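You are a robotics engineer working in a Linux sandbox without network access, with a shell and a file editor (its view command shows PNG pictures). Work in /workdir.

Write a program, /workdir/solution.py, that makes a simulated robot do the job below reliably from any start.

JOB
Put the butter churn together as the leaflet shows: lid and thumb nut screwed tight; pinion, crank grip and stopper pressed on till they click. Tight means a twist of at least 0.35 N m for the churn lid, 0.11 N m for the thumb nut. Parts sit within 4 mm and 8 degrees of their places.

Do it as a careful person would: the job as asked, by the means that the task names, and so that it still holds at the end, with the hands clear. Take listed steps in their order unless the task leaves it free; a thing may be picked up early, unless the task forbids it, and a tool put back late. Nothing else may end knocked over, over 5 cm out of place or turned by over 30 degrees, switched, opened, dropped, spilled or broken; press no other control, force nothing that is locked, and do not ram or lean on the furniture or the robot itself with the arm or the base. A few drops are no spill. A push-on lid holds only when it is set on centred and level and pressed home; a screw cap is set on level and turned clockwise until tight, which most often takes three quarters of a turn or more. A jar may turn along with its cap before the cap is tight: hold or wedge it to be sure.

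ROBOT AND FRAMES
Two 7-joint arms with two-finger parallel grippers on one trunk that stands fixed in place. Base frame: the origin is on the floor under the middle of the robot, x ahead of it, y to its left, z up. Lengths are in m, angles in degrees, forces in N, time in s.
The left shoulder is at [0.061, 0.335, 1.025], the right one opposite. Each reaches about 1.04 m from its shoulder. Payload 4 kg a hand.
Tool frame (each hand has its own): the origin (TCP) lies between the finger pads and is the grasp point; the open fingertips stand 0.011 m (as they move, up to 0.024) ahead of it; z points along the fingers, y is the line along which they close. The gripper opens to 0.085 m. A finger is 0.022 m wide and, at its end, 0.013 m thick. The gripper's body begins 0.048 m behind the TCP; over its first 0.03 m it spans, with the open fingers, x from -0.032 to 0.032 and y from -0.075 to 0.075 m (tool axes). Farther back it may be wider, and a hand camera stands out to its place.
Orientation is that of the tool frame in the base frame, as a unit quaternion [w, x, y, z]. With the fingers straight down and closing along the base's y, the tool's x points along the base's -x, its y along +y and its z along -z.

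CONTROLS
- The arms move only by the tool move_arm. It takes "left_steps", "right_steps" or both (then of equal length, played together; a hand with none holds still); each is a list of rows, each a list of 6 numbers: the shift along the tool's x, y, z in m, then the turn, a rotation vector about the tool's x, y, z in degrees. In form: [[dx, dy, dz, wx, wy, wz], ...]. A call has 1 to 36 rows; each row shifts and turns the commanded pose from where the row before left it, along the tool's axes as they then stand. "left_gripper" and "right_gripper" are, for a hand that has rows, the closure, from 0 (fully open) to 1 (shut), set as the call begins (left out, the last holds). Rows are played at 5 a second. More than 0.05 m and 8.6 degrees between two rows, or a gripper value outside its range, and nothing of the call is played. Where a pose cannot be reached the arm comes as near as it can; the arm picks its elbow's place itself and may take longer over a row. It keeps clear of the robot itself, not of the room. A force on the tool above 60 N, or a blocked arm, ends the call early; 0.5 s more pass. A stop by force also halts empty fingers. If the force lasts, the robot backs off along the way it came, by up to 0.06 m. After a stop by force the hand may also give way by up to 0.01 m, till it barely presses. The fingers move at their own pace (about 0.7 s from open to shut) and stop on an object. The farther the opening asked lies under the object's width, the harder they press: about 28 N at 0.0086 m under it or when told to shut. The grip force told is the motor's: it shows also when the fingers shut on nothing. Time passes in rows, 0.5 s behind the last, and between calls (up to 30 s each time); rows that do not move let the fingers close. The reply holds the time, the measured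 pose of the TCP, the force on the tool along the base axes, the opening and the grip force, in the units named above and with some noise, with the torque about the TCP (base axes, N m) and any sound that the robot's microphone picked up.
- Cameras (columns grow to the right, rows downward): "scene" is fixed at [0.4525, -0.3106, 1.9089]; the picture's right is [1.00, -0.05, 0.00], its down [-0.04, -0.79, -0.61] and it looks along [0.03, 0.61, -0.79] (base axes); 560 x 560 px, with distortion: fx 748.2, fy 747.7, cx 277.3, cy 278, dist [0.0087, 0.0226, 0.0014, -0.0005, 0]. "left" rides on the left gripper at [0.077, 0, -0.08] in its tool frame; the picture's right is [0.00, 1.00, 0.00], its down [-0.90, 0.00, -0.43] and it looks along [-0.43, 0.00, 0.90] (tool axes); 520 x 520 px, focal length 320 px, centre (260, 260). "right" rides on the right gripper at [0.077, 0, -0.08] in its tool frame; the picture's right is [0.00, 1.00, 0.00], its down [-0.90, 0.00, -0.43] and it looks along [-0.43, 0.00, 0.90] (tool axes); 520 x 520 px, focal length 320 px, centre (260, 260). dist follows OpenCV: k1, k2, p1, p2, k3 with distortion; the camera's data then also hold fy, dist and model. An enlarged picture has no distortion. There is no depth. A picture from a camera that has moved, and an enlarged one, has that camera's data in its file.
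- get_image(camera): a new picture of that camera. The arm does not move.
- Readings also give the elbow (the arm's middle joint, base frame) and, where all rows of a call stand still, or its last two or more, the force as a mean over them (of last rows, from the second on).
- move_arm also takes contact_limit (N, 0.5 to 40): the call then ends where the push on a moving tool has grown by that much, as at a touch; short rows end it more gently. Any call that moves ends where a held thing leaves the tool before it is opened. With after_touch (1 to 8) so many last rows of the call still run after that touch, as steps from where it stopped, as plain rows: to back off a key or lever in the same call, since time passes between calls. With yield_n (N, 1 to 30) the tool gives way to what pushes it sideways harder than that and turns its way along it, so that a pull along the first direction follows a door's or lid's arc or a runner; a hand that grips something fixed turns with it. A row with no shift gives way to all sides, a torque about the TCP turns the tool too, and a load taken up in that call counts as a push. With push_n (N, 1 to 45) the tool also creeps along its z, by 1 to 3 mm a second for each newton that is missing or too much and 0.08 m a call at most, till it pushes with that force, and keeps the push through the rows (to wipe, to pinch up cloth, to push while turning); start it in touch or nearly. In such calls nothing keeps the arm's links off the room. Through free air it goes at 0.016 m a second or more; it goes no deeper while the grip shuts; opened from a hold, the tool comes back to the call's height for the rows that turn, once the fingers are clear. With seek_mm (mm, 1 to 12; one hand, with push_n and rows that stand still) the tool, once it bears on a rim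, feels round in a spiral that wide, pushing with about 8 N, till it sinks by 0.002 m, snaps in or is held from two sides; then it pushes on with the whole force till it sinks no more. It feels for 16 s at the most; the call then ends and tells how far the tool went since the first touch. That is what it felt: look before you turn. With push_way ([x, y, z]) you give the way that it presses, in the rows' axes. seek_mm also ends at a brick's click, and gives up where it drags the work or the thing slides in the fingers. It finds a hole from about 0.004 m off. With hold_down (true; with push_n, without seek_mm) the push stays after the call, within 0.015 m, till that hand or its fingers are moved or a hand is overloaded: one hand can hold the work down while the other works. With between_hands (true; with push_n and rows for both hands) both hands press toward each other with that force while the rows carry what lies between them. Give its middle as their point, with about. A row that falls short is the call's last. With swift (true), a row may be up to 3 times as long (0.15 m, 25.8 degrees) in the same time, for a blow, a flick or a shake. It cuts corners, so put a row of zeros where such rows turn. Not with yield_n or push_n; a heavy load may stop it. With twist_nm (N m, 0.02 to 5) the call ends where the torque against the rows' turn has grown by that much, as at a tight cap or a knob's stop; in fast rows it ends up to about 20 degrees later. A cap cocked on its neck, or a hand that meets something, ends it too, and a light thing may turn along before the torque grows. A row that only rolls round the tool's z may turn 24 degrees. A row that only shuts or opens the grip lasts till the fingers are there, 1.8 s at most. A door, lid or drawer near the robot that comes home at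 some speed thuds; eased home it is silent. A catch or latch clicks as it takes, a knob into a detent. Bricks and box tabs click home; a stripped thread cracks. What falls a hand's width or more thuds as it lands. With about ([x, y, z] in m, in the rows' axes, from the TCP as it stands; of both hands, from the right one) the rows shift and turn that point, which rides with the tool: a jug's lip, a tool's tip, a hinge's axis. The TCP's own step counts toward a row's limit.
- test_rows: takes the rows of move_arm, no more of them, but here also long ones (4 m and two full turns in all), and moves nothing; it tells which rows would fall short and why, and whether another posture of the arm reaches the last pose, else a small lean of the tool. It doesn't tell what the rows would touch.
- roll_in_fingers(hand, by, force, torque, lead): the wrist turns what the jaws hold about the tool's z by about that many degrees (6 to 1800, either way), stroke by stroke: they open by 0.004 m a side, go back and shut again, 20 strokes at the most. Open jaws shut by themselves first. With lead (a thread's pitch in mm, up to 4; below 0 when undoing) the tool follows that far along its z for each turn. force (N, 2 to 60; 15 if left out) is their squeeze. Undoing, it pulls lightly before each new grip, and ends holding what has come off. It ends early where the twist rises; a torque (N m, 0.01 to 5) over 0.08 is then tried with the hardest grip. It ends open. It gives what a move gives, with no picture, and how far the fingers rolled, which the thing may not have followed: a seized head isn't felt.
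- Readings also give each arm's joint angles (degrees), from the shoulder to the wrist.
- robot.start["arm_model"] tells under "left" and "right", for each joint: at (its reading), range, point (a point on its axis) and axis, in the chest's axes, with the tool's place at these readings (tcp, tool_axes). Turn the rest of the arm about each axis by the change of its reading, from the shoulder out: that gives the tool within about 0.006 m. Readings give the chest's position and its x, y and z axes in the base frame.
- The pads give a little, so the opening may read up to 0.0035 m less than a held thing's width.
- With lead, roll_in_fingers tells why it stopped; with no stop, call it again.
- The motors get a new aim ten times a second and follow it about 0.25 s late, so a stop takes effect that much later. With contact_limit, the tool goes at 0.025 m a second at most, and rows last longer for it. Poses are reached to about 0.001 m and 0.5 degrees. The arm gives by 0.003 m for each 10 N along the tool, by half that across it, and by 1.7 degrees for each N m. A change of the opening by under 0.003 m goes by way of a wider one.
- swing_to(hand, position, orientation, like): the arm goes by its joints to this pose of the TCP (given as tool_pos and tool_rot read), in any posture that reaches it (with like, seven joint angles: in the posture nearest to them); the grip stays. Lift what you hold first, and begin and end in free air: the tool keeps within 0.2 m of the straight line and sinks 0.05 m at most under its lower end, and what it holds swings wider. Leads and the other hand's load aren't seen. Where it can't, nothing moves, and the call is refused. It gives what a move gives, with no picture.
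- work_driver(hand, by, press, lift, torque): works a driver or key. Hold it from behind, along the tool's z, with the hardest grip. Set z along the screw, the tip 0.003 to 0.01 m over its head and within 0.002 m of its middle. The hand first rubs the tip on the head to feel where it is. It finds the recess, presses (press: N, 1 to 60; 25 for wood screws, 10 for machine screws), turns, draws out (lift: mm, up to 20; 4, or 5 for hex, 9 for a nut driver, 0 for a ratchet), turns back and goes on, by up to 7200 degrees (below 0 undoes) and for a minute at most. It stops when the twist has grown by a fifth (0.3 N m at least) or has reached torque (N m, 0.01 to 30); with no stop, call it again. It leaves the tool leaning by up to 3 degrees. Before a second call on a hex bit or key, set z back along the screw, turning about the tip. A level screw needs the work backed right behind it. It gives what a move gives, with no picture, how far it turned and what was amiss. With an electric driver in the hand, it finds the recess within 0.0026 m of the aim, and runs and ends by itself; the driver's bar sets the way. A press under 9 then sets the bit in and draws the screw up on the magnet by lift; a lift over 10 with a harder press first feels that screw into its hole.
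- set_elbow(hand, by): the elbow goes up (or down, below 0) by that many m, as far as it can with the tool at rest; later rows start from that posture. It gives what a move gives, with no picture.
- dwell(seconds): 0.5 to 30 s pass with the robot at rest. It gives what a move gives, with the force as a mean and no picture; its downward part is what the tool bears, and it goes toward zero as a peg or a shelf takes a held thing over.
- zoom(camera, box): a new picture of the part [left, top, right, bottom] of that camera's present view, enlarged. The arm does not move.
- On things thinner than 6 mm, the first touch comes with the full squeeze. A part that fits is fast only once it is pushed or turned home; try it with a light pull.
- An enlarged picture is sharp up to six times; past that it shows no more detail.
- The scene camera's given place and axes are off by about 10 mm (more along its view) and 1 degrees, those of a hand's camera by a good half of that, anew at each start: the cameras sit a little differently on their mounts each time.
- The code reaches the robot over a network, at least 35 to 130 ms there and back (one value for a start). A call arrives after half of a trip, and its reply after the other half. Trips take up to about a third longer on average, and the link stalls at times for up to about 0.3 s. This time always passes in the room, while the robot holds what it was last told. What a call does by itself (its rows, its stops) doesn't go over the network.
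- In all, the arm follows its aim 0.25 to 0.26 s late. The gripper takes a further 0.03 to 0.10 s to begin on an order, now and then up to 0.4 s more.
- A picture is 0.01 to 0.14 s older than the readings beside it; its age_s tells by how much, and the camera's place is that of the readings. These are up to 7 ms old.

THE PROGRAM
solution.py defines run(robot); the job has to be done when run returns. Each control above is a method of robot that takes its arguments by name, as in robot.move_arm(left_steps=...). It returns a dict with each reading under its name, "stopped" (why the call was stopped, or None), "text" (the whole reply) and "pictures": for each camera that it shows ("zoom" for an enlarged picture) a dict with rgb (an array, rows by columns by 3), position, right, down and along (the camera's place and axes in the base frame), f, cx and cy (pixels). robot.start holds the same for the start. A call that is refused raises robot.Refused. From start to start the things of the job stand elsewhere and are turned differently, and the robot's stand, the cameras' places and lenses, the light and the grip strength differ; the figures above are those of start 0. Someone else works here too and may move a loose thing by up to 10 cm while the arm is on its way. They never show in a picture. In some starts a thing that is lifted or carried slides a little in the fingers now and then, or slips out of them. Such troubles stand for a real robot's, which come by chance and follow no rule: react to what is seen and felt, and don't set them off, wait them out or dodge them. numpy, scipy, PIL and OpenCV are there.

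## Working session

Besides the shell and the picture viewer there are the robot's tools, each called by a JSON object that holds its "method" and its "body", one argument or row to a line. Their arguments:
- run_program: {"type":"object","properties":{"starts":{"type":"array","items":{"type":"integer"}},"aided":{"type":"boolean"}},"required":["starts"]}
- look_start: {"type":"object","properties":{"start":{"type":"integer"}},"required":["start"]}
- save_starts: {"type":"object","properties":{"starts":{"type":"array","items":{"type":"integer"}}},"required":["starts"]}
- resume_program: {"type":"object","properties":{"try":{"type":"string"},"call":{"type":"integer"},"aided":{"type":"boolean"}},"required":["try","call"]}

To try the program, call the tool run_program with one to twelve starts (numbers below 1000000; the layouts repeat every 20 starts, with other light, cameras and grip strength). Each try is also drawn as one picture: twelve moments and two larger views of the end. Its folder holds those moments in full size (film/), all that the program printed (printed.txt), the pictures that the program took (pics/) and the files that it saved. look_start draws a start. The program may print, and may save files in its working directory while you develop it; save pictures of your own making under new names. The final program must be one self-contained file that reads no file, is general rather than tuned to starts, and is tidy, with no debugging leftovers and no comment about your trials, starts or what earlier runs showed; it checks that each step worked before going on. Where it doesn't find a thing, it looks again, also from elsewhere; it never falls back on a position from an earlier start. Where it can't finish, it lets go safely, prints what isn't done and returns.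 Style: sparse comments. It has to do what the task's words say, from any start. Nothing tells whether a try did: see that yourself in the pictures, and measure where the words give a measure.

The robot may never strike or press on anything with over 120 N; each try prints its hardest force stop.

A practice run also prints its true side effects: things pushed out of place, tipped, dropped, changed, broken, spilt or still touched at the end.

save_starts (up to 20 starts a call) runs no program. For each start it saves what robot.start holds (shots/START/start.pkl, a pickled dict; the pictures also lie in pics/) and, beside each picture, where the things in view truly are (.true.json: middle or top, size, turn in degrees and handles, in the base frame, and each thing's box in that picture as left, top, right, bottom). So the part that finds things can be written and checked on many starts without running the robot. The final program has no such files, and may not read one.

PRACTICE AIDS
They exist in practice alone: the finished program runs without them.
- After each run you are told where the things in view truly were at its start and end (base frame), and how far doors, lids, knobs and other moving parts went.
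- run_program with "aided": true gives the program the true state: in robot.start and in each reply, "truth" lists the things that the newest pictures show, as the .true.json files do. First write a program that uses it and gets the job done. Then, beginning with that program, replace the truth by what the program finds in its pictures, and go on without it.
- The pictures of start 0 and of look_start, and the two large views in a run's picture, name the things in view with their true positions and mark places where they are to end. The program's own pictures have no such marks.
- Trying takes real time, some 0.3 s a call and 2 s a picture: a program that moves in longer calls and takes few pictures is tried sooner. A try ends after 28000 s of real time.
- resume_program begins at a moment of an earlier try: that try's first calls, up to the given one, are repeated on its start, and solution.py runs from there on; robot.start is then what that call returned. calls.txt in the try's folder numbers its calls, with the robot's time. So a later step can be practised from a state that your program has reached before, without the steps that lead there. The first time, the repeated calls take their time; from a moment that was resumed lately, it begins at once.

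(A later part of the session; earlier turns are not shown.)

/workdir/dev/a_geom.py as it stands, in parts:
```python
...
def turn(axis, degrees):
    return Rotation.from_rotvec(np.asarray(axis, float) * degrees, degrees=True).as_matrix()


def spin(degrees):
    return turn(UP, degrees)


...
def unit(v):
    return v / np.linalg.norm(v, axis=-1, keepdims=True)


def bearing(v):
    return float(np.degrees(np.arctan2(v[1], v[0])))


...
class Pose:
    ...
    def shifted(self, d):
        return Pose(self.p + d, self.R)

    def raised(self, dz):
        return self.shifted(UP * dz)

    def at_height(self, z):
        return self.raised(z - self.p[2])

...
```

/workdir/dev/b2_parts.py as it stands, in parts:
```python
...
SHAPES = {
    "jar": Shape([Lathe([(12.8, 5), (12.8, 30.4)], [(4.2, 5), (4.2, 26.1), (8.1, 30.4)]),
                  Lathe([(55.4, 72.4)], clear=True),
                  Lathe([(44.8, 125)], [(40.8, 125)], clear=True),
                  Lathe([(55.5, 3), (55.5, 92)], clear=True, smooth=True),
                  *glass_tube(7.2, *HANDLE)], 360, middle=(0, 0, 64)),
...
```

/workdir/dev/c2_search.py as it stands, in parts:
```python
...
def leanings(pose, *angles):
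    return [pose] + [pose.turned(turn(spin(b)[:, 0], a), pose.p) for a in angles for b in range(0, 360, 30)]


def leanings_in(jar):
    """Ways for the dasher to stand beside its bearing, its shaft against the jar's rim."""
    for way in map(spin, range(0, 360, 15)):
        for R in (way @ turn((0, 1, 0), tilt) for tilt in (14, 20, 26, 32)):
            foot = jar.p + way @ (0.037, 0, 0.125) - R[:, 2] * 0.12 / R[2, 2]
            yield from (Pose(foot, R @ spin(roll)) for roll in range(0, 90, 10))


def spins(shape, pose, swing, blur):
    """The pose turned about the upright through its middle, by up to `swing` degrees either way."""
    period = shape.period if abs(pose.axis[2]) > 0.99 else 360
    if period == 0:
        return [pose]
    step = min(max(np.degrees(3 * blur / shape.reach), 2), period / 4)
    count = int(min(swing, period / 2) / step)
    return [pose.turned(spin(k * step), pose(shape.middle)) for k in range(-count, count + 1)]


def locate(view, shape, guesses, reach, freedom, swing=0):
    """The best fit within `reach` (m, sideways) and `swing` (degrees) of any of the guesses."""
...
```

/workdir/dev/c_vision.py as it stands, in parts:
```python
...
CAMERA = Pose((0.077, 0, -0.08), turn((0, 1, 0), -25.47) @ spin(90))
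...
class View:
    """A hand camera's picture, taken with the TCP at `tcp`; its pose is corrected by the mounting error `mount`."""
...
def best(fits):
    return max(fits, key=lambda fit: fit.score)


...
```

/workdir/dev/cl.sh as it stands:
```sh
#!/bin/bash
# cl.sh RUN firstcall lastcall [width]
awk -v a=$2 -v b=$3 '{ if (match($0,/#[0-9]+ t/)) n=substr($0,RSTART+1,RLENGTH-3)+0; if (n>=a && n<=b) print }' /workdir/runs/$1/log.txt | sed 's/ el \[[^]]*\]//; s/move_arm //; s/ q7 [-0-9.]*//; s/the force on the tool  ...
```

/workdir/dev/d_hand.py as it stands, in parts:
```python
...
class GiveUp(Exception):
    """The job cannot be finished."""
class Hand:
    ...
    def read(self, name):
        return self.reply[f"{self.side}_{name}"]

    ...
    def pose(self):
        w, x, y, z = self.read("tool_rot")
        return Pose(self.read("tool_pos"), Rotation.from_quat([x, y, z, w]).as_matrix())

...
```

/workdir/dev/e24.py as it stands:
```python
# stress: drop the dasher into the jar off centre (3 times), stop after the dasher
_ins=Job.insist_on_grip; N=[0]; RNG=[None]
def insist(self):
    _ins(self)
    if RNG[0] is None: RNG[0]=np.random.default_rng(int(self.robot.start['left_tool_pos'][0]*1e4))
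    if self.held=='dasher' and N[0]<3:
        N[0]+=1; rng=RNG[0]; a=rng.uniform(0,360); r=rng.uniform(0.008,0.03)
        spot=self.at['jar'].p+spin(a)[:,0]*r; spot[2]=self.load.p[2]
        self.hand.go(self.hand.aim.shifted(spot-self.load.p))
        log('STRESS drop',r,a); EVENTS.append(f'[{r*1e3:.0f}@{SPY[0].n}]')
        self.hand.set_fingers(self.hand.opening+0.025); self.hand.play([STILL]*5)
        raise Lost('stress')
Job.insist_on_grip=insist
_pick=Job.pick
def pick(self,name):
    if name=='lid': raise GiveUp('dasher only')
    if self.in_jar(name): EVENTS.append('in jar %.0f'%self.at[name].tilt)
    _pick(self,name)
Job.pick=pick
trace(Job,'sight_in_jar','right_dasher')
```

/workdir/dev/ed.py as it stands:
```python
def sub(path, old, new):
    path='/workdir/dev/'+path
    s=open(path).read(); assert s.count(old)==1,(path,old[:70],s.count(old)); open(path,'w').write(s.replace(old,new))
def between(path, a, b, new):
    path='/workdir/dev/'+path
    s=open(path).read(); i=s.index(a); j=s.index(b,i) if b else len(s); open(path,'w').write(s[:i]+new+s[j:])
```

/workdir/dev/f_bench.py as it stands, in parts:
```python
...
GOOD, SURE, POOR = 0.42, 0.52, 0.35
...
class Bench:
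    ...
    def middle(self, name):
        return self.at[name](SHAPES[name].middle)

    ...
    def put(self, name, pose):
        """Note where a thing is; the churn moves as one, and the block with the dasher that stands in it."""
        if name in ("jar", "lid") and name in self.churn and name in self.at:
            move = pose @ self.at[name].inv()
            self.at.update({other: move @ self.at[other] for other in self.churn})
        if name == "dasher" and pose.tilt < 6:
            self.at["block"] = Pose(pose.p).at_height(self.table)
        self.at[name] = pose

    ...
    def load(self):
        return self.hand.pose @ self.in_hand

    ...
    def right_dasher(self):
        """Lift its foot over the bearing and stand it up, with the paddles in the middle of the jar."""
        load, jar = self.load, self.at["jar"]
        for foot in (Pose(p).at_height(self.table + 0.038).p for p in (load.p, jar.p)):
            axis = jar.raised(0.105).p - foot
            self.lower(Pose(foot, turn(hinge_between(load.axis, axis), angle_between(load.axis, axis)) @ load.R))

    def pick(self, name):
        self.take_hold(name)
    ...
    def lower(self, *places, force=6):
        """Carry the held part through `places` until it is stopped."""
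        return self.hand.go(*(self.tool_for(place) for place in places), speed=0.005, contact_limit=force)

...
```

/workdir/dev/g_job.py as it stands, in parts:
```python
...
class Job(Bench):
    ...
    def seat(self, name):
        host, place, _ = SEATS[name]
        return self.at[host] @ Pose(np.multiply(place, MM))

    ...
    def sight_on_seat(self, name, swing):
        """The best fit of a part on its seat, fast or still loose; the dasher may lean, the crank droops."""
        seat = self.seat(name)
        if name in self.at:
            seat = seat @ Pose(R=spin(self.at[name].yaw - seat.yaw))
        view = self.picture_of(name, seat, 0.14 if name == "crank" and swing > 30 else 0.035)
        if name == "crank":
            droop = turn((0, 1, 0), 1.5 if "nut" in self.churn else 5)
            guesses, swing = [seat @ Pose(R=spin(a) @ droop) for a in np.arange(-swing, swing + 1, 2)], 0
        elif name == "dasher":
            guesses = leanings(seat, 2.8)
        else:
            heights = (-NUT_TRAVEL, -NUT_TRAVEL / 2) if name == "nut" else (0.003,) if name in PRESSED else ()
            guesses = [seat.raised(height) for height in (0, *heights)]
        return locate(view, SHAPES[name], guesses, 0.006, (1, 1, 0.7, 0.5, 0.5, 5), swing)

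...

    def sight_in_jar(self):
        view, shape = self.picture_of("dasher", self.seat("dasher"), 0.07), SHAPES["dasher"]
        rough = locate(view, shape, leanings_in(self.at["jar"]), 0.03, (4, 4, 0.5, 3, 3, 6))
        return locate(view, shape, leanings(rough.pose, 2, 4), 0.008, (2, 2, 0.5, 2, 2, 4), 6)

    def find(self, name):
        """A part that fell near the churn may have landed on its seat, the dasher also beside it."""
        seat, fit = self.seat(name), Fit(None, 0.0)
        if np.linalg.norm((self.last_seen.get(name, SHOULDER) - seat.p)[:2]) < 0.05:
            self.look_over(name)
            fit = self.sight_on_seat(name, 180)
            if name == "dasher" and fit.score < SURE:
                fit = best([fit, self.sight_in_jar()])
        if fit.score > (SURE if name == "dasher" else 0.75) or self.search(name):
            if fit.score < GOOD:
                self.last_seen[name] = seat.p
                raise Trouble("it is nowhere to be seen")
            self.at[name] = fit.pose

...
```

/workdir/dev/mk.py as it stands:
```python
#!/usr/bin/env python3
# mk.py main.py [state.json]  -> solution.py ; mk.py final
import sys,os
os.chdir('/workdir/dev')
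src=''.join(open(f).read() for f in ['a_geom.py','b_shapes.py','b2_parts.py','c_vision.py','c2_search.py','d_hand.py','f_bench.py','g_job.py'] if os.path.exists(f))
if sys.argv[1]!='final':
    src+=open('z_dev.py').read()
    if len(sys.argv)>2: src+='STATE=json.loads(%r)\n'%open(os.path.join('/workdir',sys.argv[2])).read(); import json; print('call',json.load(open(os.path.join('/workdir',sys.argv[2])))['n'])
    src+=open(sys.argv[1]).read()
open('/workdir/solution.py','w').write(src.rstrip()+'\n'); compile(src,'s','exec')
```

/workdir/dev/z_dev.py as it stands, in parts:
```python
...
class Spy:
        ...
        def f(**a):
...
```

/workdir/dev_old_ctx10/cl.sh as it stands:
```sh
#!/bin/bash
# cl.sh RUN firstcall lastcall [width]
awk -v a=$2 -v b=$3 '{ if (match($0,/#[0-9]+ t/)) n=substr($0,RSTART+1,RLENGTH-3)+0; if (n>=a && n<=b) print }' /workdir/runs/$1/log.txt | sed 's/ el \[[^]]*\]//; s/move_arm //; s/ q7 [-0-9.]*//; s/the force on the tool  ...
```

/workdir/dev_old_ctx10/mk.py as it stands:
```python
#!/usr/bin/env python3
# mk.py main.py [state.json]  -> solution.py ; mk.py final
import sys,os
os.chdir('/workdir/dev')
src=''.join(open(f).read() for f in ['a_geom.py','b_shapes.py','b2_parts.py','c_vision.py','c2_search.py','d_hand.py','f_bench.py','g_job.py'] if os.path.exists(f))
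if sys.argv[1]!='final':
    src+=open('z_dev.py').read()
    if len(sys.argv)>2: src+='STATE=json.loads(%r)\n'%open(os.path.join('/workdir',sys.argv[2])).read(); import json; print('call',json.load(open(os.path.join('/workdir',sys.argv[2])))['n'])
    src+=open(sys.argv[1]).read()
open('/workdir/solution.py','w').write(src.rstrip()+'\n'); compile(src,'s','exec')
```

```bash
cd /workdir; bash dev/cl.sh 076_start314 99 150 150 | grep -v "scan \|set_elbow" | sed 's/ move_arm//; s/ el \[[^]]*\]//' | cut -c1-135 | head -90; bash dev/cl.sh 076_start315 72 80 150 | cut -c1-140| head -16; python3 - <<'EOF'
from PIL import Image
import glob
a=sorted(glob.glob('/workdir/runs/076_start315/pics/*png')); b=sorted(glob.glob('/workdir/runs/076_start314/pics/*png'))
n=lambda f:int(f.split('/')[-1][:3])
print([n(f) for f in a if 70<n(f)<110],[n(f) for f in b if n(f)>105])
EOF
```

```text
 #99 t154.9 {5} (556.2,541.5,1059.2 yaw -64.7 tilt 0.4) F [-0.2, -0.8, 0.2] Tz 0.0 w 0.0333
! set_on Lost('stress')
> find dasher
 #100 t158.5 {15, gripper: 0.0} (582.4,535.1,1040.8 yaw 1.6 tilt 0.3) F [-0.2, 0.2, 0.5] Tz -0.02 w 0.085
 locate dasher Fit(568.5,530.7,746.7 yaw -56.5 tilt 2.8) s=0.39
 > sight_in_jar
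  locate dasher Fit(559.4,531.9,745.1 yaw 34.0 tilt 14.0) s=0.51
  locate dasher Fit(560.2,531.9,745.5 yaw 34.0 tilt 13.1) s=0.51
 < sight_in_jar Fit(560.2,531.9,745.5 yaw 34.0 tilt 13.1) s=0.51 
 > search dasher
  #103 t171.0 {4, gripper: 0.0} (575.2,542.2,1051.2 yaw 2.5 tilt 0.2) F [-0.4, -0.7, 0.5] Tz -0.02 w 0.085
  locate dasher Fit(408.0,614.8,748.2 yaw -23.7 tilt 3.1) s=0.15
  locate dasher Fit(761.7,817.3,748.1 yaw 7.3 tilt 3.1) s=0.20
  locate dasher Fit(835.0,848.8,771.4 yaw 53.9 tilt 89.6) s=0.42
  locate dasher Fit(805.6,876.1,748.3 yaw 22.3 tilt 3.7) s=0.26
  locate dasher Fit(813.2,881.6,740.3 yaw 22.7 tilt 4.6) s=0.22
  locate dasher Fit(693.8,931.8,772.4 yaw -126.8 tilt 90.2) s=0.52
  scan
  #108 t191.6 {33, gripper: 0.0} (440.3,600.4,1081.1 yaw -135.0 tilt 0.2) F [-1.1, 0.3, -0.3] Tz -0.03 w 0.085
  locate dasher Fit(563.5,599.5,748.0 yaw 12.4 tilt 2.7) s=0.13
  locate dasher Fit(688.0,738.1,754.4 yaw -73.0 tilt 70.3) s=0.38
  locate dasher Fit(607.6,675.7,748.1 yaw 36.8 tilt 3.1) s=0.25
  locate dasher Fit(607.8,679.7,740.1 yaw 39.6 tilt 8.5) s=0.32
  locate dasher Fit(695.6,752.2,783.4 yaw -40.8 tilt 98.8) s=0.43
  scan
  #114 t203.4 {12, gripper: 0.0} (619.9,399.3,1058.8 yaw -135.2 tilt 0.2) F [0.0, -0.5, -0.7] Tz 0.0 w 0.085
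  locate dasher Fit(566.8,597.7,747.8 yaw -31.2 tilt 0.1) s=0.12
  locate dasher Fit(655.3,680.2,786.5 yaw 24.2 tilt 104.5) s=0.49
  scan
  #118 t213.1 {22, gripper: 0.0} (399.0,580.3,1081.0 yaw 0.1 tilt 0.2) F [0.3, -0.3, -0.4] Tz 0.02 w 0.085
  locate dasher Fit(713.6,493.2,748.0 yaw 9.4 tilt 3.2) s=0.22
  locate dasher Fit(846.5,428.9,774.2 yaw -117.3 tilt 93.7) s=0.37
  locate dasher Fit(381.0,611.1,748.3 yaw 7.6 tilt 2.8) s=0.16
  scan
  #123 t227.8 {15, gripper: 0.0} (600.0,358.5,1069.8 yaw -19.8 tilt 0.3) F [-0.7, 0.6, 0.5] Tz 0.02 w 0.085
  locate dasher Fit(844.0,501.0,748.2 yaw -8.8 tilt 3.9) s=0.21
  locate dasher Fit(830.5,561.8,771.2 yaw -160.8 tilt 89.2) s=0.30
  locate dasher Fit(913.3,439.3,748.1 yaw -36.7 tilt 3.0) s=0.14
  locate dasher Fit(967.2,387.7,771.1 yaw -171.5 tilt 90.1) s=0.36
  scan
  TRUTH churn dasher [0.572, 0.53, 0.849] -57.0 tilt 12 [0.761, 0.938]
 < search [dasher] 
> pick dasher
 #128 t243.5 {10, gripper: 0.647} (614.2,524.2,968.9 yaw -21.1 tilt 13.3) F [0.5, 0.4, -0.2] Tz 0.0 w 0.0298
 #129 t244.5 {2} (614.2,524.2,969.0 yaw -21.1 tilt 13.3) F [0.3, 0.6, 0.1] Tz 0.01 w 0.0298
 locate dasher Fit(554.6,530.4,746.3 yaw 34.3 tilt 13.3) s=0.57
 AT dasher (554.6,530.4,746.3 yaw 34.3 tilt 13.3) mid [0.5731 0.5286 0.8251]
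 TRUTH churn dasher [0.572, 0.53, 0.849] -57.0 tilt 12 [0.761, 0.938]
 #131 t246.5 {3, cl: 6} (602.6,526.5,950.5 yaw -21.1 tilt 13.2) F [0.4, -0.1, 0.1] Tz 0.01 w 0.0298
 #132 t249.1 {10, cl: 6} (592.9,527.7,912.2 yaw -21.2 tilt 13.2) F [-0.2, -0.4, 1.1] Tz 0.01 w 0.0298
 #133 t250.3 {1, gripper: 1.0} (593.0,527.7,912.3 yaw -21.2 tilt 13.2) F [0.7, -1.1, 0.3] Tz -0.01 w 0.0081
 > right_dasher
  #134 t253.1 {11, cl: 6} (573.8,541.6,947.6 yaw -20.7 tilt 7.3) F [-0.6, 0.2, -0.9] Tz 0.02 w 0.0081
  #135 t254.6 {5, cl: 6} (561.8,535.9,949.0 yaw -20.9 tilt 0.3) F [-1.0, 0.1, -0.2] Tz -0.02 w 0.0081
 grip dasher s=0.44 skew 0.9 (1.7,0.0,-164.7 yaw 52.3 tilt 0.9) True
> set_on dasher
 #137 t261.2 {19} (562.9,502.7,1054.9 yaw -86.4 tilt 1.1) F [0.3, 0.6, -0.2] Tz 0.01 w 0.0077
 locate jar Fit(562.9,533.8,740.1 yaw -23.2 tilt 0.0) s=0.71
 grip dasher s=0.48 skew 1.2 (1.2,-0.2,-164.4 yaw 48.9 tilt 1.2) True
 #140 t263.1 {5} (561.1,539.0,1049.6 yaw -83.1 tilt 1.0) F [-0.6, 0.1, -0.5] Tz 0.0 w 0.0077
 grip dasher s=0.49 skew 1.0 (1.3,-0.4,-164.1 yaw 48.8 tilt 1.0) True
 #142 t268.5 {24, cl: 6} (561.3,538.5,941.5 yaw -82.6 tilt 1.2) F [0.6, -2.2, -0.7] Tz 0.0 w 0.0077
 > slide_on (562.9,533.8,746.6 yaw -34.0 tilt 0.0) (562.9,533.8,770.6 yaw -34.0 tilt 0.0)
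  #143 t270.7 {10, cl: 6} (561.7,538.1,917.1 yaw -82.6 tilt 1.1) F [0.2, 0.6, 0.8] Tz -0.01 w 0.0077 stopped in row 8 : TOUCH
  #144 t272.3 {5, push_n: 7.0} (562.1,538.1,917.1 yaw -82.6 tilt 1.1) F [-1.0, -0.4, 6.2] Tz 0.0 w 0.0077
 < slide_on True 
> fasten dasher
 #145 t273.9 {5, push_n: 1.0} (561.6,538.0,917.1 yaw -82.6 tilt 1.1) F [0.1, 0.3, 0.3] Tz -0.02 w 0.0077
 #146 t274.9 {1, gripper: 0.651} (561.6,538.0,917.1 yaw -82.6 tilt 1.1) F [0.3, 0.3, 0.6] Tz 0.02 w 0.03
 #147 t276.7 {6} (559.9,539.0,977.3 yaw -82.6 tilt 1.1) F [-0.6, -0.3, -0.9] Tz -0.03 w 0.03
 locate dasher Fit(563.1,534.1,746.6 yaw -34.7 tilt 0.4) s=0.53
 TRUTH churn jar [0.538, 0.544, 0.802] -23.0 tilt 0 [0.74, 0.865]
 TRUTH churn dasher [0.562, 0.543, 0.851] -124.0 tilt 2 [0.768, 0.934]
#149 t282.0 {17, gripper: 0.0} (583.4,533.2,1030.6 yaw 1.5 tilt 0.2) F [0.3, 0.1, -0.9] Tz -0.02 w 0.0854
locate jar Fit(562.6,533.6,740.1 yaw -23.3 tilt 0.0) s=0.67
HEADING 17.8 -24.0 -23.0
> withdraw
 #72 t110.1 {4} (530.3,497.3,1057.3 yaw -48.7 tilt 0.4) F [0.0, -1.0, -0.5] Tz -0.01 w 0.0078
 STRESS drop 0.01204591984624187 175.19138533588887
 #73 t111.0 {1, gripper: 0.614} (530.3,497.3,1057.3 yaw -48.7 tilt 0.4) F [-0.6, -0.6, -0.5] Tz -0.01 w 0.0328
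 #74 t112.6 {5} (530.3,497.3,1057.3 yaw -48.7 tilt 0.4) F [0.3, 0.1, 1.0] Tz 0.0 w 0.0328
! set_on Lost('stress')
> find dasher
 #75 t115.8 {13, gripper: 0.0} (565.6,495.3,1038.3 yaw -1.4 tilt 0.1) F [-0.6, 0.4, -0.8] Tz -0.02 w 0.0849
 locate dasher Fit(550.0,501.9,745.5 yaw -42.7 tilt 3.0) s=0.27
 > sight_in_jar
  locate dasher Fit(582.9,494.8,744.1 yaw 42.1 tilt 14.3) s=0.30
  locate dasher Fit(580.3,498.2,743.8 yaw 37.9 tilt 17.8) s=0.31
 < sight_in_jar Fit(580.3,498.2,743.8 yaw 37.9 tilt 17.8) s=0.31 
 > search dasher
  #78 t127.5 {4, gripper: 0.0} (552.4,497.7,1048.8 yaw -0.9 tilt 0.2) F [-0.7, -0.1, 0.4] Tz 0.0 w 0.0849
  locate dasher Fit(708.0,662.5,746.9 yaw 7.4 tilt 0.3) s=0.27
  locate dasher Fit(709.2,663.4,738.8 yaw 9.1 tilt 6.2) s=0.27
[71, 74, 82, 84, 85, 91, 92, 96, 97, 98, 99, 101, 102, 106, 107, 108] [106, 113, 115, 116, 122, 123, 127, 128, 129, 130, 134, 135, 136, 137, 138, 141, 142, 143, 145, 146, 147, 148, 151, 152, 153, 155, 158, 165, 167, 168, 171, 178, 181]
```

```bash
cd /workdir && grep "TRUTH churn dasher" runs/076_start315/log.txt | tail -1; python3 - <<'EOF'
from PIL import Image
W=Image.new('RGB',(1140,380))
for i,f in enumerate(['076_start315/pics/084','076_start315/pics/091','076_start314/pics/115']): W.paste(Image.open(f'/workdir/runs/{f}_zoom.png').resize((380,380)),(i*380,0))
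W.save('/workdir/v/a.png')
EOF
for s in 314 316 317 318; do grep -h "< sight_in_jar\|AT dasher\|TRUTH churn dasher\|grip dasher" runs/076_start$s/log.txt | grep -A3 "< sight_in_jar" | grep -v "^--" | sed 's/ mid .*//; s/churn dasher//' | tr '\n' ' ' | sed 's/< sight_in_jar/\n/g' | cut -c1-230; done
```

```text
  TRUTH churn dasher [0.563, 0.496, 0.879] 0.0 tilt 45 [0.8, 0.959]
 
 Fit(594.4,519.2,743.2 yaw -172.7 tilt 29.4) s=0.71   AT dasher (600.7,519.7,745.0 yaw -172.5 tilt 30.0)  TRUTH  [0.555, 0.519, 0.818] 7.0 tilt 30 [0.731, 0.906]  grip dasher s=0.57 skew 1.2 (-2.5,-0.0,-169.1 yaw -169.2 tilt 1.2) 
 Fit(552.7,559.3,746.5 yaw -19.8 tilt 26.7) s=0.67   AT dasher (554.6,562.2,746.7 yaw -19.6 tilt 27.8)  TRUTH  [0.549, 0.524, 0.82] -19.0 tilt 28 [0.73, 0.909]  grip dasher s=0.58 skew 0.5 (1.3,-0.2,-169.5 yaw 0.6 tilt 0.5) True  
 Fit(560.2,531.9,745.5 yaw 34.0 tilt 13.1) s=0.51    TRUTH  [0.572, 0.53, 0.849] -57.0 tilt 12 [0.761, 0.938]  AT dasher (554.6,530.4,746.3 yaw 34.3 tilt 13.3)  TRUTH  [0.572, 0.53, 0.849] -57.0 tilt 12 [0.761, 0.938] 
 
 Fit(557.5,483.9,743.4 yaw -172.7 tilt 30.1) s=0.63   AT dasher (562.8,483.3,744.4 yaw -172.6 tilt 30.2)  TRUTH  [0.517, 0.491, 0.818] 7.0 tilt 30 [0.729, 0.907]  grip dasher s=0.55 skew 8.4 (19.4,0.4,-166.3 yaw -162.3 tilt 8.4) T
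 Fit(526.6,522.2,745.1 yaw -94.9 tilt 20.7) s=0.65   AT dasher (529.9,523.5,747.0 yaw -94.6 tilt 21.7)  TRUTH  [0.504, 0.505, 0.823] -9.0 tilt 21 [0.732, 0.915]  grip dasher s=0.56 skew 0.2 (-0.3,-0.1,-169.9 yaw -75.0 tilt 0.2) Tr
 Fit(531.0,501.9,744.3 yaw -37.6 tilt 9.0) s=0.60   AT dasher (532.6,503.5,745.7 yaw -37.5 tilt 9.2)  TRUTH  [0.524, 0.491, 0.837] -128.0 tilt 9 [0.751, 0.924]  grip dasher s=0.54 skew 1.1 (-1.0,-0.2,-161.9 yaw -17.6 tilt 1.1) Tru
 
 Fit(583.1,507.3,742.7 yaw 64.9 tilt 20.5) s=0.68   AT dasher (582.0,505.7,743.6 yaw 64.9 tilt 21.0)  TRUTH  [0.608, 0.513, 0.823] -29.0 tilt 22 [0.732, 0.915]  grip dasher s=0.60 skew 15.9 (-41.3,-0.4,-167.9 yaw 66.0 tilt 15.9) T
 Fit(612.4,506.2,745.2 yaw -142.1 tilt 20.5) s=0.74   AT dasher (615.6,504.2,745.9 yaw -141.9 tilt 21.0)  TRUTH  [0.585, 0.513, 0.824] -56.0 tilt 21 [0.732, 0.915]  grip dasher s=0.65 skew 0.1 (0.3,-0.5,-169.5 yaw -121.9 tilt 0.1)
 Fit(592.4,472.6,745.0 yaw 154.9 tilt 21.4) s=0.74   AT dasher (595.1,469.9,746.5 yaw 155.0 tilt 22.4)  TRUTH  [0.575, 0.495, 0.823] -118.0 tilt 22 [0.732, 0.914]  grip dasher s=0.64 skew 0.1 (0.8,-0.4,-170.0 yaw 175.3 tilt 0.1) T
 
 Fit(575.5,505.2,743.9 yaw -90.2 tilt 22.4) s=0.63   AT dasher (580.5,506.2,745.0 yaw -89.7 tilt 23.3)  TRUTH  [0.548, 0.491, 0.823] -4.0 tilt 23 [0.732, 0.914]  grip dasher s=0.55 skew 0.3 (-0.3,0.1,-167.9 yaw -69.5 tilt 0.3) Tru
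```

View /workdir/v/a.png

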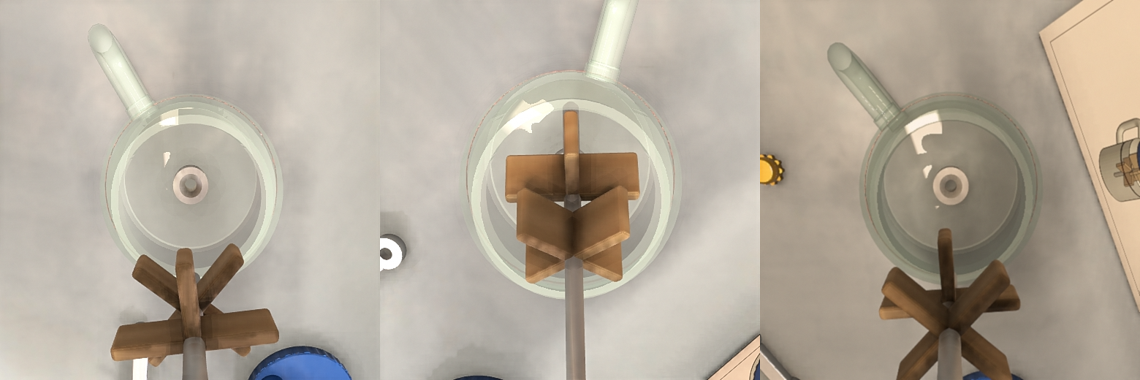

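```bash
cd /workdir && python3 - <<'EOF'
exec(open('/workdir/dev/ed.py').read())
between('c2_search.py','def leanings_in(jar):','def spins(','''def leanings_in(jar):
    """Ways for the dasher to stand in the jar or to hang in its neck, with the paddles about in the middle."""
    for tilt, count in ((0, 1), (11, 8), (22, 16), (33, 20), (44, 24)):
        for way in np.arange(count) * 360 / count:
            for R in (spin(way) @ turn((0, 1, 0), tilt) @ spin(roll) for roll in range(0, 90, 10)):
                yield from (Pose(jar.raised(height).p - R[:, 2] * 0.054, R) for height in (0.055, 0.09, 0.125))


''')
between('g_job.py','    def sight_in_jar(self):','    def find(self, name):','''    def sight_in_jar(self):
        view, shape = self.picture_of("dasher", self.seat("dasher").raised(0.03), 0.09), SHAPES["dasher"]
        rough = locate(view, shape, leanings_in(self.at["jar"]), 0.035, (4, 4, 6, 3, 3, 6)).pose
        depths = [rough.shifted(unit(rough(shape.middle) - view.pose.p) * d) for d in np.linspace(-0.024, 0.024, 7)]
        return best(locate(view, shape, leanings(pose, 3), 0.008, (2, 2, 3, 2, 2, 4), 4) for pose in depths)

''')
sub('g_job.py','''            guesses = leanings(seat, 2.8)
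        else:''','''            guesses = leanings(seat, 2.8) + leanings(seat.raised(0.022), 2.8)
        else:''')
sub('g_job.py','''        return locate(view, SHAPES[name], guesses, 0.006, (1, 1, 0.7, 0.5, 0.5, 5), swing)''',
'''        reach = 0.012 if name == "dasher" else 0.006
        return locate(view, SHAPES[name], guesses, reach, (1, 1, 0.7, 0.5, 0.5, 5), swing)''')
sub('g_job.py','''            if name == "dasher" and fit.score < SURE:
                fit = best([fit, self.sight_in_jar()])
''','''            if name == "dasher":
                fit = best([fit, self.sight_in_jar()])
''')
between('f_bench.py','        load, jar = self.load, self.at["jar"]\n','            self.lower(Pose(foot,','''        load, jar = self.load, self.at["jar"]
        height = max(self.table + 0.038, load.p[2] + 0.02)
        for place in (load, jar) if load.p[2] < self.table + 0.033 else (jar,):
            foot = place.at_height(height).p
            axis = jar.at_height(height + 0.067).p - foot
''')
EOF
python3 dev/mk.py final; cat > /tmp/inj.py <<'EOF'
import sys,glob,json,time,numpy as np,cv2
sys.path.insert(0,'/workdir'); import solution as S
from PIL import Image
def view(run,n):
    f=f'/workdir/runs/{run}/pics/{n}_zoom.json'
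    d=json.load(open(f)); pic=dict(d); pic['rgb']=np.array(Image.open(f[:-4]+'png').convert('RGB'))
    axes=np.column_stack([d[k] for k in('right','down','along')]); R=axes@S.CAMERA.R.T
    try: m=json.load(open(f'/workdir/runs/{run}/state_cal.json'))['mount']; m=S.Pose(*m)
    except: m=S.Pose()
    return S.View(pic,np.array(d['position'])-R@S.CAMERA.p,m)
class J(S.Job):
    def __init__(s,v,p): s.v=v; s.at={'jar':S.Pose(p)}; s.churn=['jar']
    def picture_of(s,*a): return s.v
for run,n,p in [a.split(',')[:2]+[list(map(float,a.split(',')[2:]))] for a in sys.argv[1:]]:
    j=J(view(run,n),p); t=time.time()
    for x in (j.sight_on_seat('dasher',180),j.sight_in_jar()): print(run,n,'%.2f'%x.score,np.round((x.pose.p-p)*1e3),'tilt %.1f way %.0f'%(x.pose.tilt,S.bearing(x.pose.axis)),'t %.0f'%(time.time()-t))
EOF
python3 /tmp/inj.py 076_start315,091,0.5455,0.4955,0.74 076_start314,122,0.5629,0.5338,0.74 076_start314,178,0.5629,0.5338,0.74 075_start246,075,0.5203,0.4962,0.745 075_start246,061,0.5203,0.4962,0.745 076_start318,$(ls runs/076_start318/pics | grep png | tail -2 | head -1 | cut -c1-3),0.569,0.486,0.74
```

```text
076_start315 091 0.26 [-7.  3. 29.] tilt 2.8 way -19 t 25
076_start315 091 0.61 [-35.   1.  77.] tilt 44.2 way -1 t 25
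076_start314 122 0.38 [ 1. -1. 29.] tilt 3.0 way -28 t 23
076_start314 122 0.60 [-6. -2. 29.] tilt 11.1 way -6 t 23
076_start314 178 0.64 [-1.  4. 28.] tilt 2.7 way 106 t 24
076_start314 178 0.64 [-1.  4. 28.] tilt 2.7 way 104 t 24
075_start246 075 0.28 [-3. -8.  6.] tilt 3.0 way 164 t 28
075_start246 075 0.63 [ 3. 25.  7.] tilt 27.9 way -103 t 28
075_start246 061 0.11 [-13.  13.   7.] tilt 2.8 way -119 t 27
075_start246 061 0.20 [-11.  -2.  63.] tilt 41.1 way 4 t 27
076_start318 109 0.62 [2. 0. 6.] tilt 0.2 way 147 t 23
076_start318 109 0.63 [3. 0. 2.] tilt 0.1 way 121 t 23
```

```bash
cd /workdir && rm -rf runs/076*/pics && python3 - <<'EOF'
exec(open('/workdir/dev/ed.py').read())
sub('g_job.py','''            if name == "dasher":
                fit = best([fit, self.sight_in_jar()])
''','''            if name == "dasher" and fit.score < SURE:
                fit = best([fit, self.sight_in_jar()])
''')
sub('f_bench.py','''        if name == "dasher" and pose.tilt < 6:''','''        if name == "dasher" and pose.tilt < 6 and pose.p[2] < self.table + 0.02:''')
EOF
cat >> dev/e24.py <<'EOF'
_find=Job.find
def find(self,name):
    if sum('nowhere' in e for e in EVENTS)>1: raise GiveUp('not found')
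    _find(self,name)
Job.find=find
EOF
python3 dev/mk.py e24.py
```

```text
(no output)
```

{"method": "run_program", "body": {
  "starts": [314,315,319,320],
  "aided": true
}}

```text
start 314: the program ran to its end; ended at 278 s after 122 calls; force stops 0; side effects: churn dasher was dropped, not set down; picture: runs/077_start314/film.png
truly, at the start (base frame, m): churn jar middle [0.538, 0.544, 0.802], turned -23.0 degrees; churn dasher middle [0.403, 0.639, 0.829], turned 50.0 degrees; shaft bush middle [0.389, 0.528, 0.75], turned 39.0 degrees; drive gear middle [0.281, 0.589, 0.752], turned 37.0 degrees; churn crank middle [0.481, 0.319, 0.756], turned -32.0 degrees; churn lid middle [0.691, 0.356, 0.782], turned -23.0 degrees; pinion gear middle [0.432, 0.481, 0.75], turned 23.0 degrees; thumb nut middle [0.562, 0.294, 0.751], turned 55.0 degrees; crank grip middle [0.78, 0.287, 0.762], turned 18.0 degrees; stopper middle [0.285, 0.668, 0.754], turned 50.0 degrees; dasher block middle [0.403, 0.639, 0.754], turned 50.0 degrees
truly, at the end (base frame, m): churn jar middle [0.538, 0.543, 0.802], turned -23.0 degrees; churn dasher middle [0.563, 0.533, 0.828], turned 134.0 degrees; shaft bush middle [0.389, 0.528, 0.75], turned 39.0 degrees; drive gear middle [0.281, 0.589, 0.752], turned 37.0 degrees; churn crank middle [0.481, 0.319, 0.756], turned -32.0 degrees; churn lid middle [0.691, 0.356, 0.782], turned -23.0 degrees; pinion gear middle [0.432, 0.481, 0.75], turned 23.0 degrees; thumb nut middle [0.562, 0.294, 0.751], turned 55.0 degrees; crank grip middle [0.78, 0.287, 0.762], turned 18.0 degrees; stopper middle [0.285, 0.668, 0.754], turned 50.0 degrees; dasher block middle [0.403, 0.639, 0.754], turned 50.0 degrees
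Stopped: dasher only. Not fitted: lid, bush, pinion, gear, crank, nut, grip, stopper
[20@60]; dasher@62:L stress; in jar 25; [27@77]; dasher@79:L stress; in jar 23; [9@94]; dasher@96:L stress; in jar 7; lid@121:G dasher only

start 315: the program ran to its end; ended at 285 s after 117 calls; force stops 0; side effects: none; picture: runs/077_start315/film.png
truly, at the start (base frame, m): churn jar middle [0.52, 0.503, 0.802], turned -17.0 degrees; churn dasher middle [0.458, 0.659, 0.829], turned 42.0 degrees; shaft bush middle [0.344, 0.557, 0.75], turned 47.0 degrees; drive gear middle [0.372, 0.627, 0.752], turned 52.0 degrees; churn crank middle [0.616, 0.344, 0.756], turned -54.0 degrees; churn lid middle [0.753, 0.417, 0.782], turned 10.0 degrees; pinion gear middle [0.334, 0.457, 0.75], turned 41.0 degrees; thumb nut middle [0.614, 0.239, 0.751], turned 51.0 degrees; crank grip middle [0.739, 0.22, 0.762], turned 27.0 degrees; stopper middle [0.329, 0.685, 0.754], turned 81.0 degrees; dasher block middle [0.458, 0.659, 0.754], turned 42.0 degrees; churn leaflet middle [0.666, 0.772, 0.873], turned -44.0 degrees
truly, at the end (base frame, m): churn jar middle [0.526, 0.504, 0.802], turned -22.0 degrees; churn dasher middle [0.55, 0.494, 0.828], turned 102.0 degrees; shaft bush middle [0.344, 0.557, 0.75], turned 47.0 degrees; drive gear middle [0.372, 0.627, 0.752], turned 52.0 degrees; churn crank middle [0.616, 0.344, 0.756], turned -54.0 degrees; churn lid middle [0.753, 0.417, 0.782], turned 10.0 degrees; pinion gear middle [0.334, 0.457, 0.75], turned 41.0 degrees; thumb nut middle [0.614, 0.239, 0.751], turned 51.0 degrees; crank grip middle [0.739, 0.22, 0.762], turned 27.0 degrees; stopper middle [0.329, 0.685, 0.754], turned 81.0 degrees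; dasher block middle [0.458, 0.659, 0.754], turned 42.0 degrees
Stopped: dasher only. Not fitted: lid, bush, pinion, gear, crank, nut, grip, stopper
[21@57]; dasher@59:L stress; in jar 49; [12@73]; dasher@75:L stress; in jar 3; [20@89]; dasher@91:L stress; in jar 23; lid@116:G dasher only

start 319: the program ran to its end; ended at 320 s after 131 calls; force stops 0; side effects: none; picture: runs/077_start319/film.png
truly, at the start (base frame, m): churn jar middle [0.53, 0.545, 0.802], turned -56.0 degrees; churn dasher middle [0.457, 0.681, 0.829], turned 34.0 degrees; shaft bush middle [0.399, 0.464, 0.75], turned 71.0 degrees; drive gear middle [0.253, 0.634, 0.752], turned 75.0 degrees; churn crank middle [0.512, 0.306, 0.756], turned -54.0 degrees; churn lid middle [0.693, 0.347, 0.782], turned -12.0 degrees; pinion gear middle [0.382, 0.541, 0.75], turned 78.0 degrees; thumb nut middle [0.594, 0.26, 0.751], turned 48.0 degrees; crank grip middle [0.66, 0.181, 0.762], turned 16.0 degrees; stopper middle [0.317, 0.674, 0.754], turned 66.0 degrees; dasher block middle [0.457, 0.681, 0.754], turned 34.0 degrees
truly, at the end (base frame, m): churn jar middle [0.531, 0.545, 0.802], turned -55.0 degrees; churn dasher middle [0.546, 0.523, 0.828], turned 3.0 degrees; shaft bush middle [0.399, 0.464, 0.75], turned 71.0 degrees; drive gear middle [0.253, 0.634, 0.752], turned 75.0 degrees; churn crank middle [0.512, 0.306, 0.756], turned -54.0 degrees; churn lid middle [0.693, 0.347, 0.782], turned -12.0 degrees; pinion gear middle [0.382, 0.541, 0.75], turned 78.0 degrees; thumb nut middle [0.594, 0.26, 0.751], turned 48.0 degrees; crank grip middle [0.66, 0.181, 0.762], turned 16.0 degrees; stopper middle [0.317, 0.674, 0.754], turned 66.0 degrees
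Stopped: dasher only. Not fitted: lid, bush, pinion, gear, crank, nut, grip, stopper
[23@64]; dasher@66:L stress; in jar 7; dasher@71:T it is not where it was; in jar 12; [16@86]; dasher@88:L stress; in jar 24; [13@103]; dasher@105:L stress; in jar 24; lid@130:G dasher only

start 320: the program ran to its end; ended at 321 s after 140 calls; force stops 0; side effects: none; picture: runs/077_start320/film.png
truly, at the start (base frame, m): churn jar middle [0.559, 0.545, 0.802], turned -41.0 degrees; churn dasher middle [0.431, 0.673, 0.829], turned 10.0 degrees; shaft bush middle [0.323, 0.51, 0.75], turned 50.0 degrees; drive gear middle [0.275, 0.688, 0.752], turned 51.0 degrees; churn crank middle [0.519, 0.332, 0.756], turned -53.0 degrees; churn lid middle [0.679, 0.374, 0.782], turned -22.0 degrees; pinion gear middle [0.406, 0.561, 0.75], turned 73.0 degrees; thumb nut middle [0.602, 0.255, 0.751], turned 55.0 degrees; crank grip middle [0.802, 0.265, 0.762], turned 57.0 degrees; stopper middle [0.377, 0.773, 0.754], turned 35.0 degrees; dasher block middle [0.431, 0.673, 0.754], turned 10.0 degrees
truly, at the end (base frame, m): churn jar middle [0.559, 0.545, 0.802], turned -41.0 degrees; churn dasher middle [0.579, 0.527, 0.828], turned -51.0 degrees; shaft bush middle [0.323, 0.51, 0.75], turned 50.0 degrees; drive gear middle [0.275, 0.688, 0.752], turned 51.0 degrees; churn crank middle [0.519, 0.332, 0.756], turned -53.0 degrees; churn lid middle [0.679, 0.374, 0.782], turned -22.0 degrees; pinion gear middle [0.406, 0.561, 0.75], turned 73.0 degrees; thumb nut middle [0.602, 0.255, 0.751], turned 55.0 degrees; crank grip middle [0.802, 0.265, 0.762], turned 57.0 degrees; stopper middle [0.377, 0.773, 0.754], turned 35.0 degrees; dasher block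 middle [0.431, 0.673, 0.754], turned 10.0 degrees
Stopped: dasher only. Not fitted: lid, bush, pinion, gear, crank, nut, grip, stopper
[13@78]; dasher@80:L stress; in jar 26; [21@95]; dasher@97:L stress; in jar 24; [24@112]; dasher@114:L stress; in jar 21; lid@139:G dasher only
```

```bash
cd /workdir && grep -n -i "in jar\|drop" runs/077_start314/log.txt | head -40; ls runs | tail -8; df -h . | tail -1
```

```text
105: STRESS drop 0.02030340444316492 347.50261245443556
132: STRESS drop 0.02706654707080769 43.44211024288609
159: STRESS drop 0.008585250515625873 131.128393348484
204:EVENTS [20@60] dasher@62:L stress in jar 25 [27@77] dasher@79:L stress in jar 23 [9@94] dasher@96:L stress in jar 7 lid@121:G dasher only
076_start315
076_start316
076_start317
076_start318
077_start314
077_start315
077_start319
077_start320
/dev/vda        252G  3.8G   78G   5% /
```

```bash
cd /workdir && cat dev/e24.py; cat dev/mk.py
```

```text
# stress: drop the dasher into the jar off centre (3 times), stop after the dasher
_ins=Job.insist_on_grip; N=[0]; RNG=[None]
def insist(self):
    _ins(self)
    if RNG[0] is None: RNG[0]=np.random.default_rng(int(self.robot.start['left_tool_pos'][0]*1e4))
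    if self.held=='dasher' and N[0]<3:
        N[0]+=1; rng=RNG[0]; a=rng.uniform(0,360); r=rng.uniform(0.008,0.03)
        spot=self.at['jar'].p+spin(a)[:,0]*r; spot[2]=self.load.p[2]
        self.hand.go(self.hand.aim.shifted(spot-self.load.p))
        log('STRESS drop',r,a); EVENTS.append(f'[{r*1e3:.0f}@{SPY[0].n}]')
        self.hand.set_fingers(self.hand.opening+0.025); self.hand.play([STILL]*5)
        raise Lost('stress')
Job.insist_on_grip=insist
_pick=Job.pick
def pick(self,name):
    if name=='lid': raise GiveUp('dasher only')
    if self.in_jar(name): EVENTS.append('in jar %.0f'%self.at[name].tilt)
    _pick(self,name)
Job.pick=pick
trace(Job,'sight_in_jar','right_dasher')
_find=Job.find
def find(self,name):
    if sum('nowhere' in e for e in EVENTS)>1: raise GiveUp('not found')
    _find(self,name)
Job.find=find
#!/usr/bin/env python3
# mk.py main.py [state.json]  -> solution.py ; mk.py final
import sys,os
os.chdir('/workdir/dev')
src=''.join(open(f).read() for f in ['a_geom.py','b_shapes.py','b2_parts.py','c_vision.py','c2_search.py','d_hand.py','f_bench.py','g_job.py'] if os.path.exists(f))
if sys.argv[1]!='final':
    src+=open('z_dev.py').read()
    if len(sys.argv)>2: src+='STATE=json.loads(%r)\n'%open(os.path.join('/workdir',sys.argv[2])).read(); import json; print('call',json.load(open(os.path.join('/workdir',sys.argv[2])))['n'])
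    src+=open(sys.argv[1]).read()
open('/workdir/solution.py','w').write(src.rstrip()+'\n'); compile(src,'s','exec')
```

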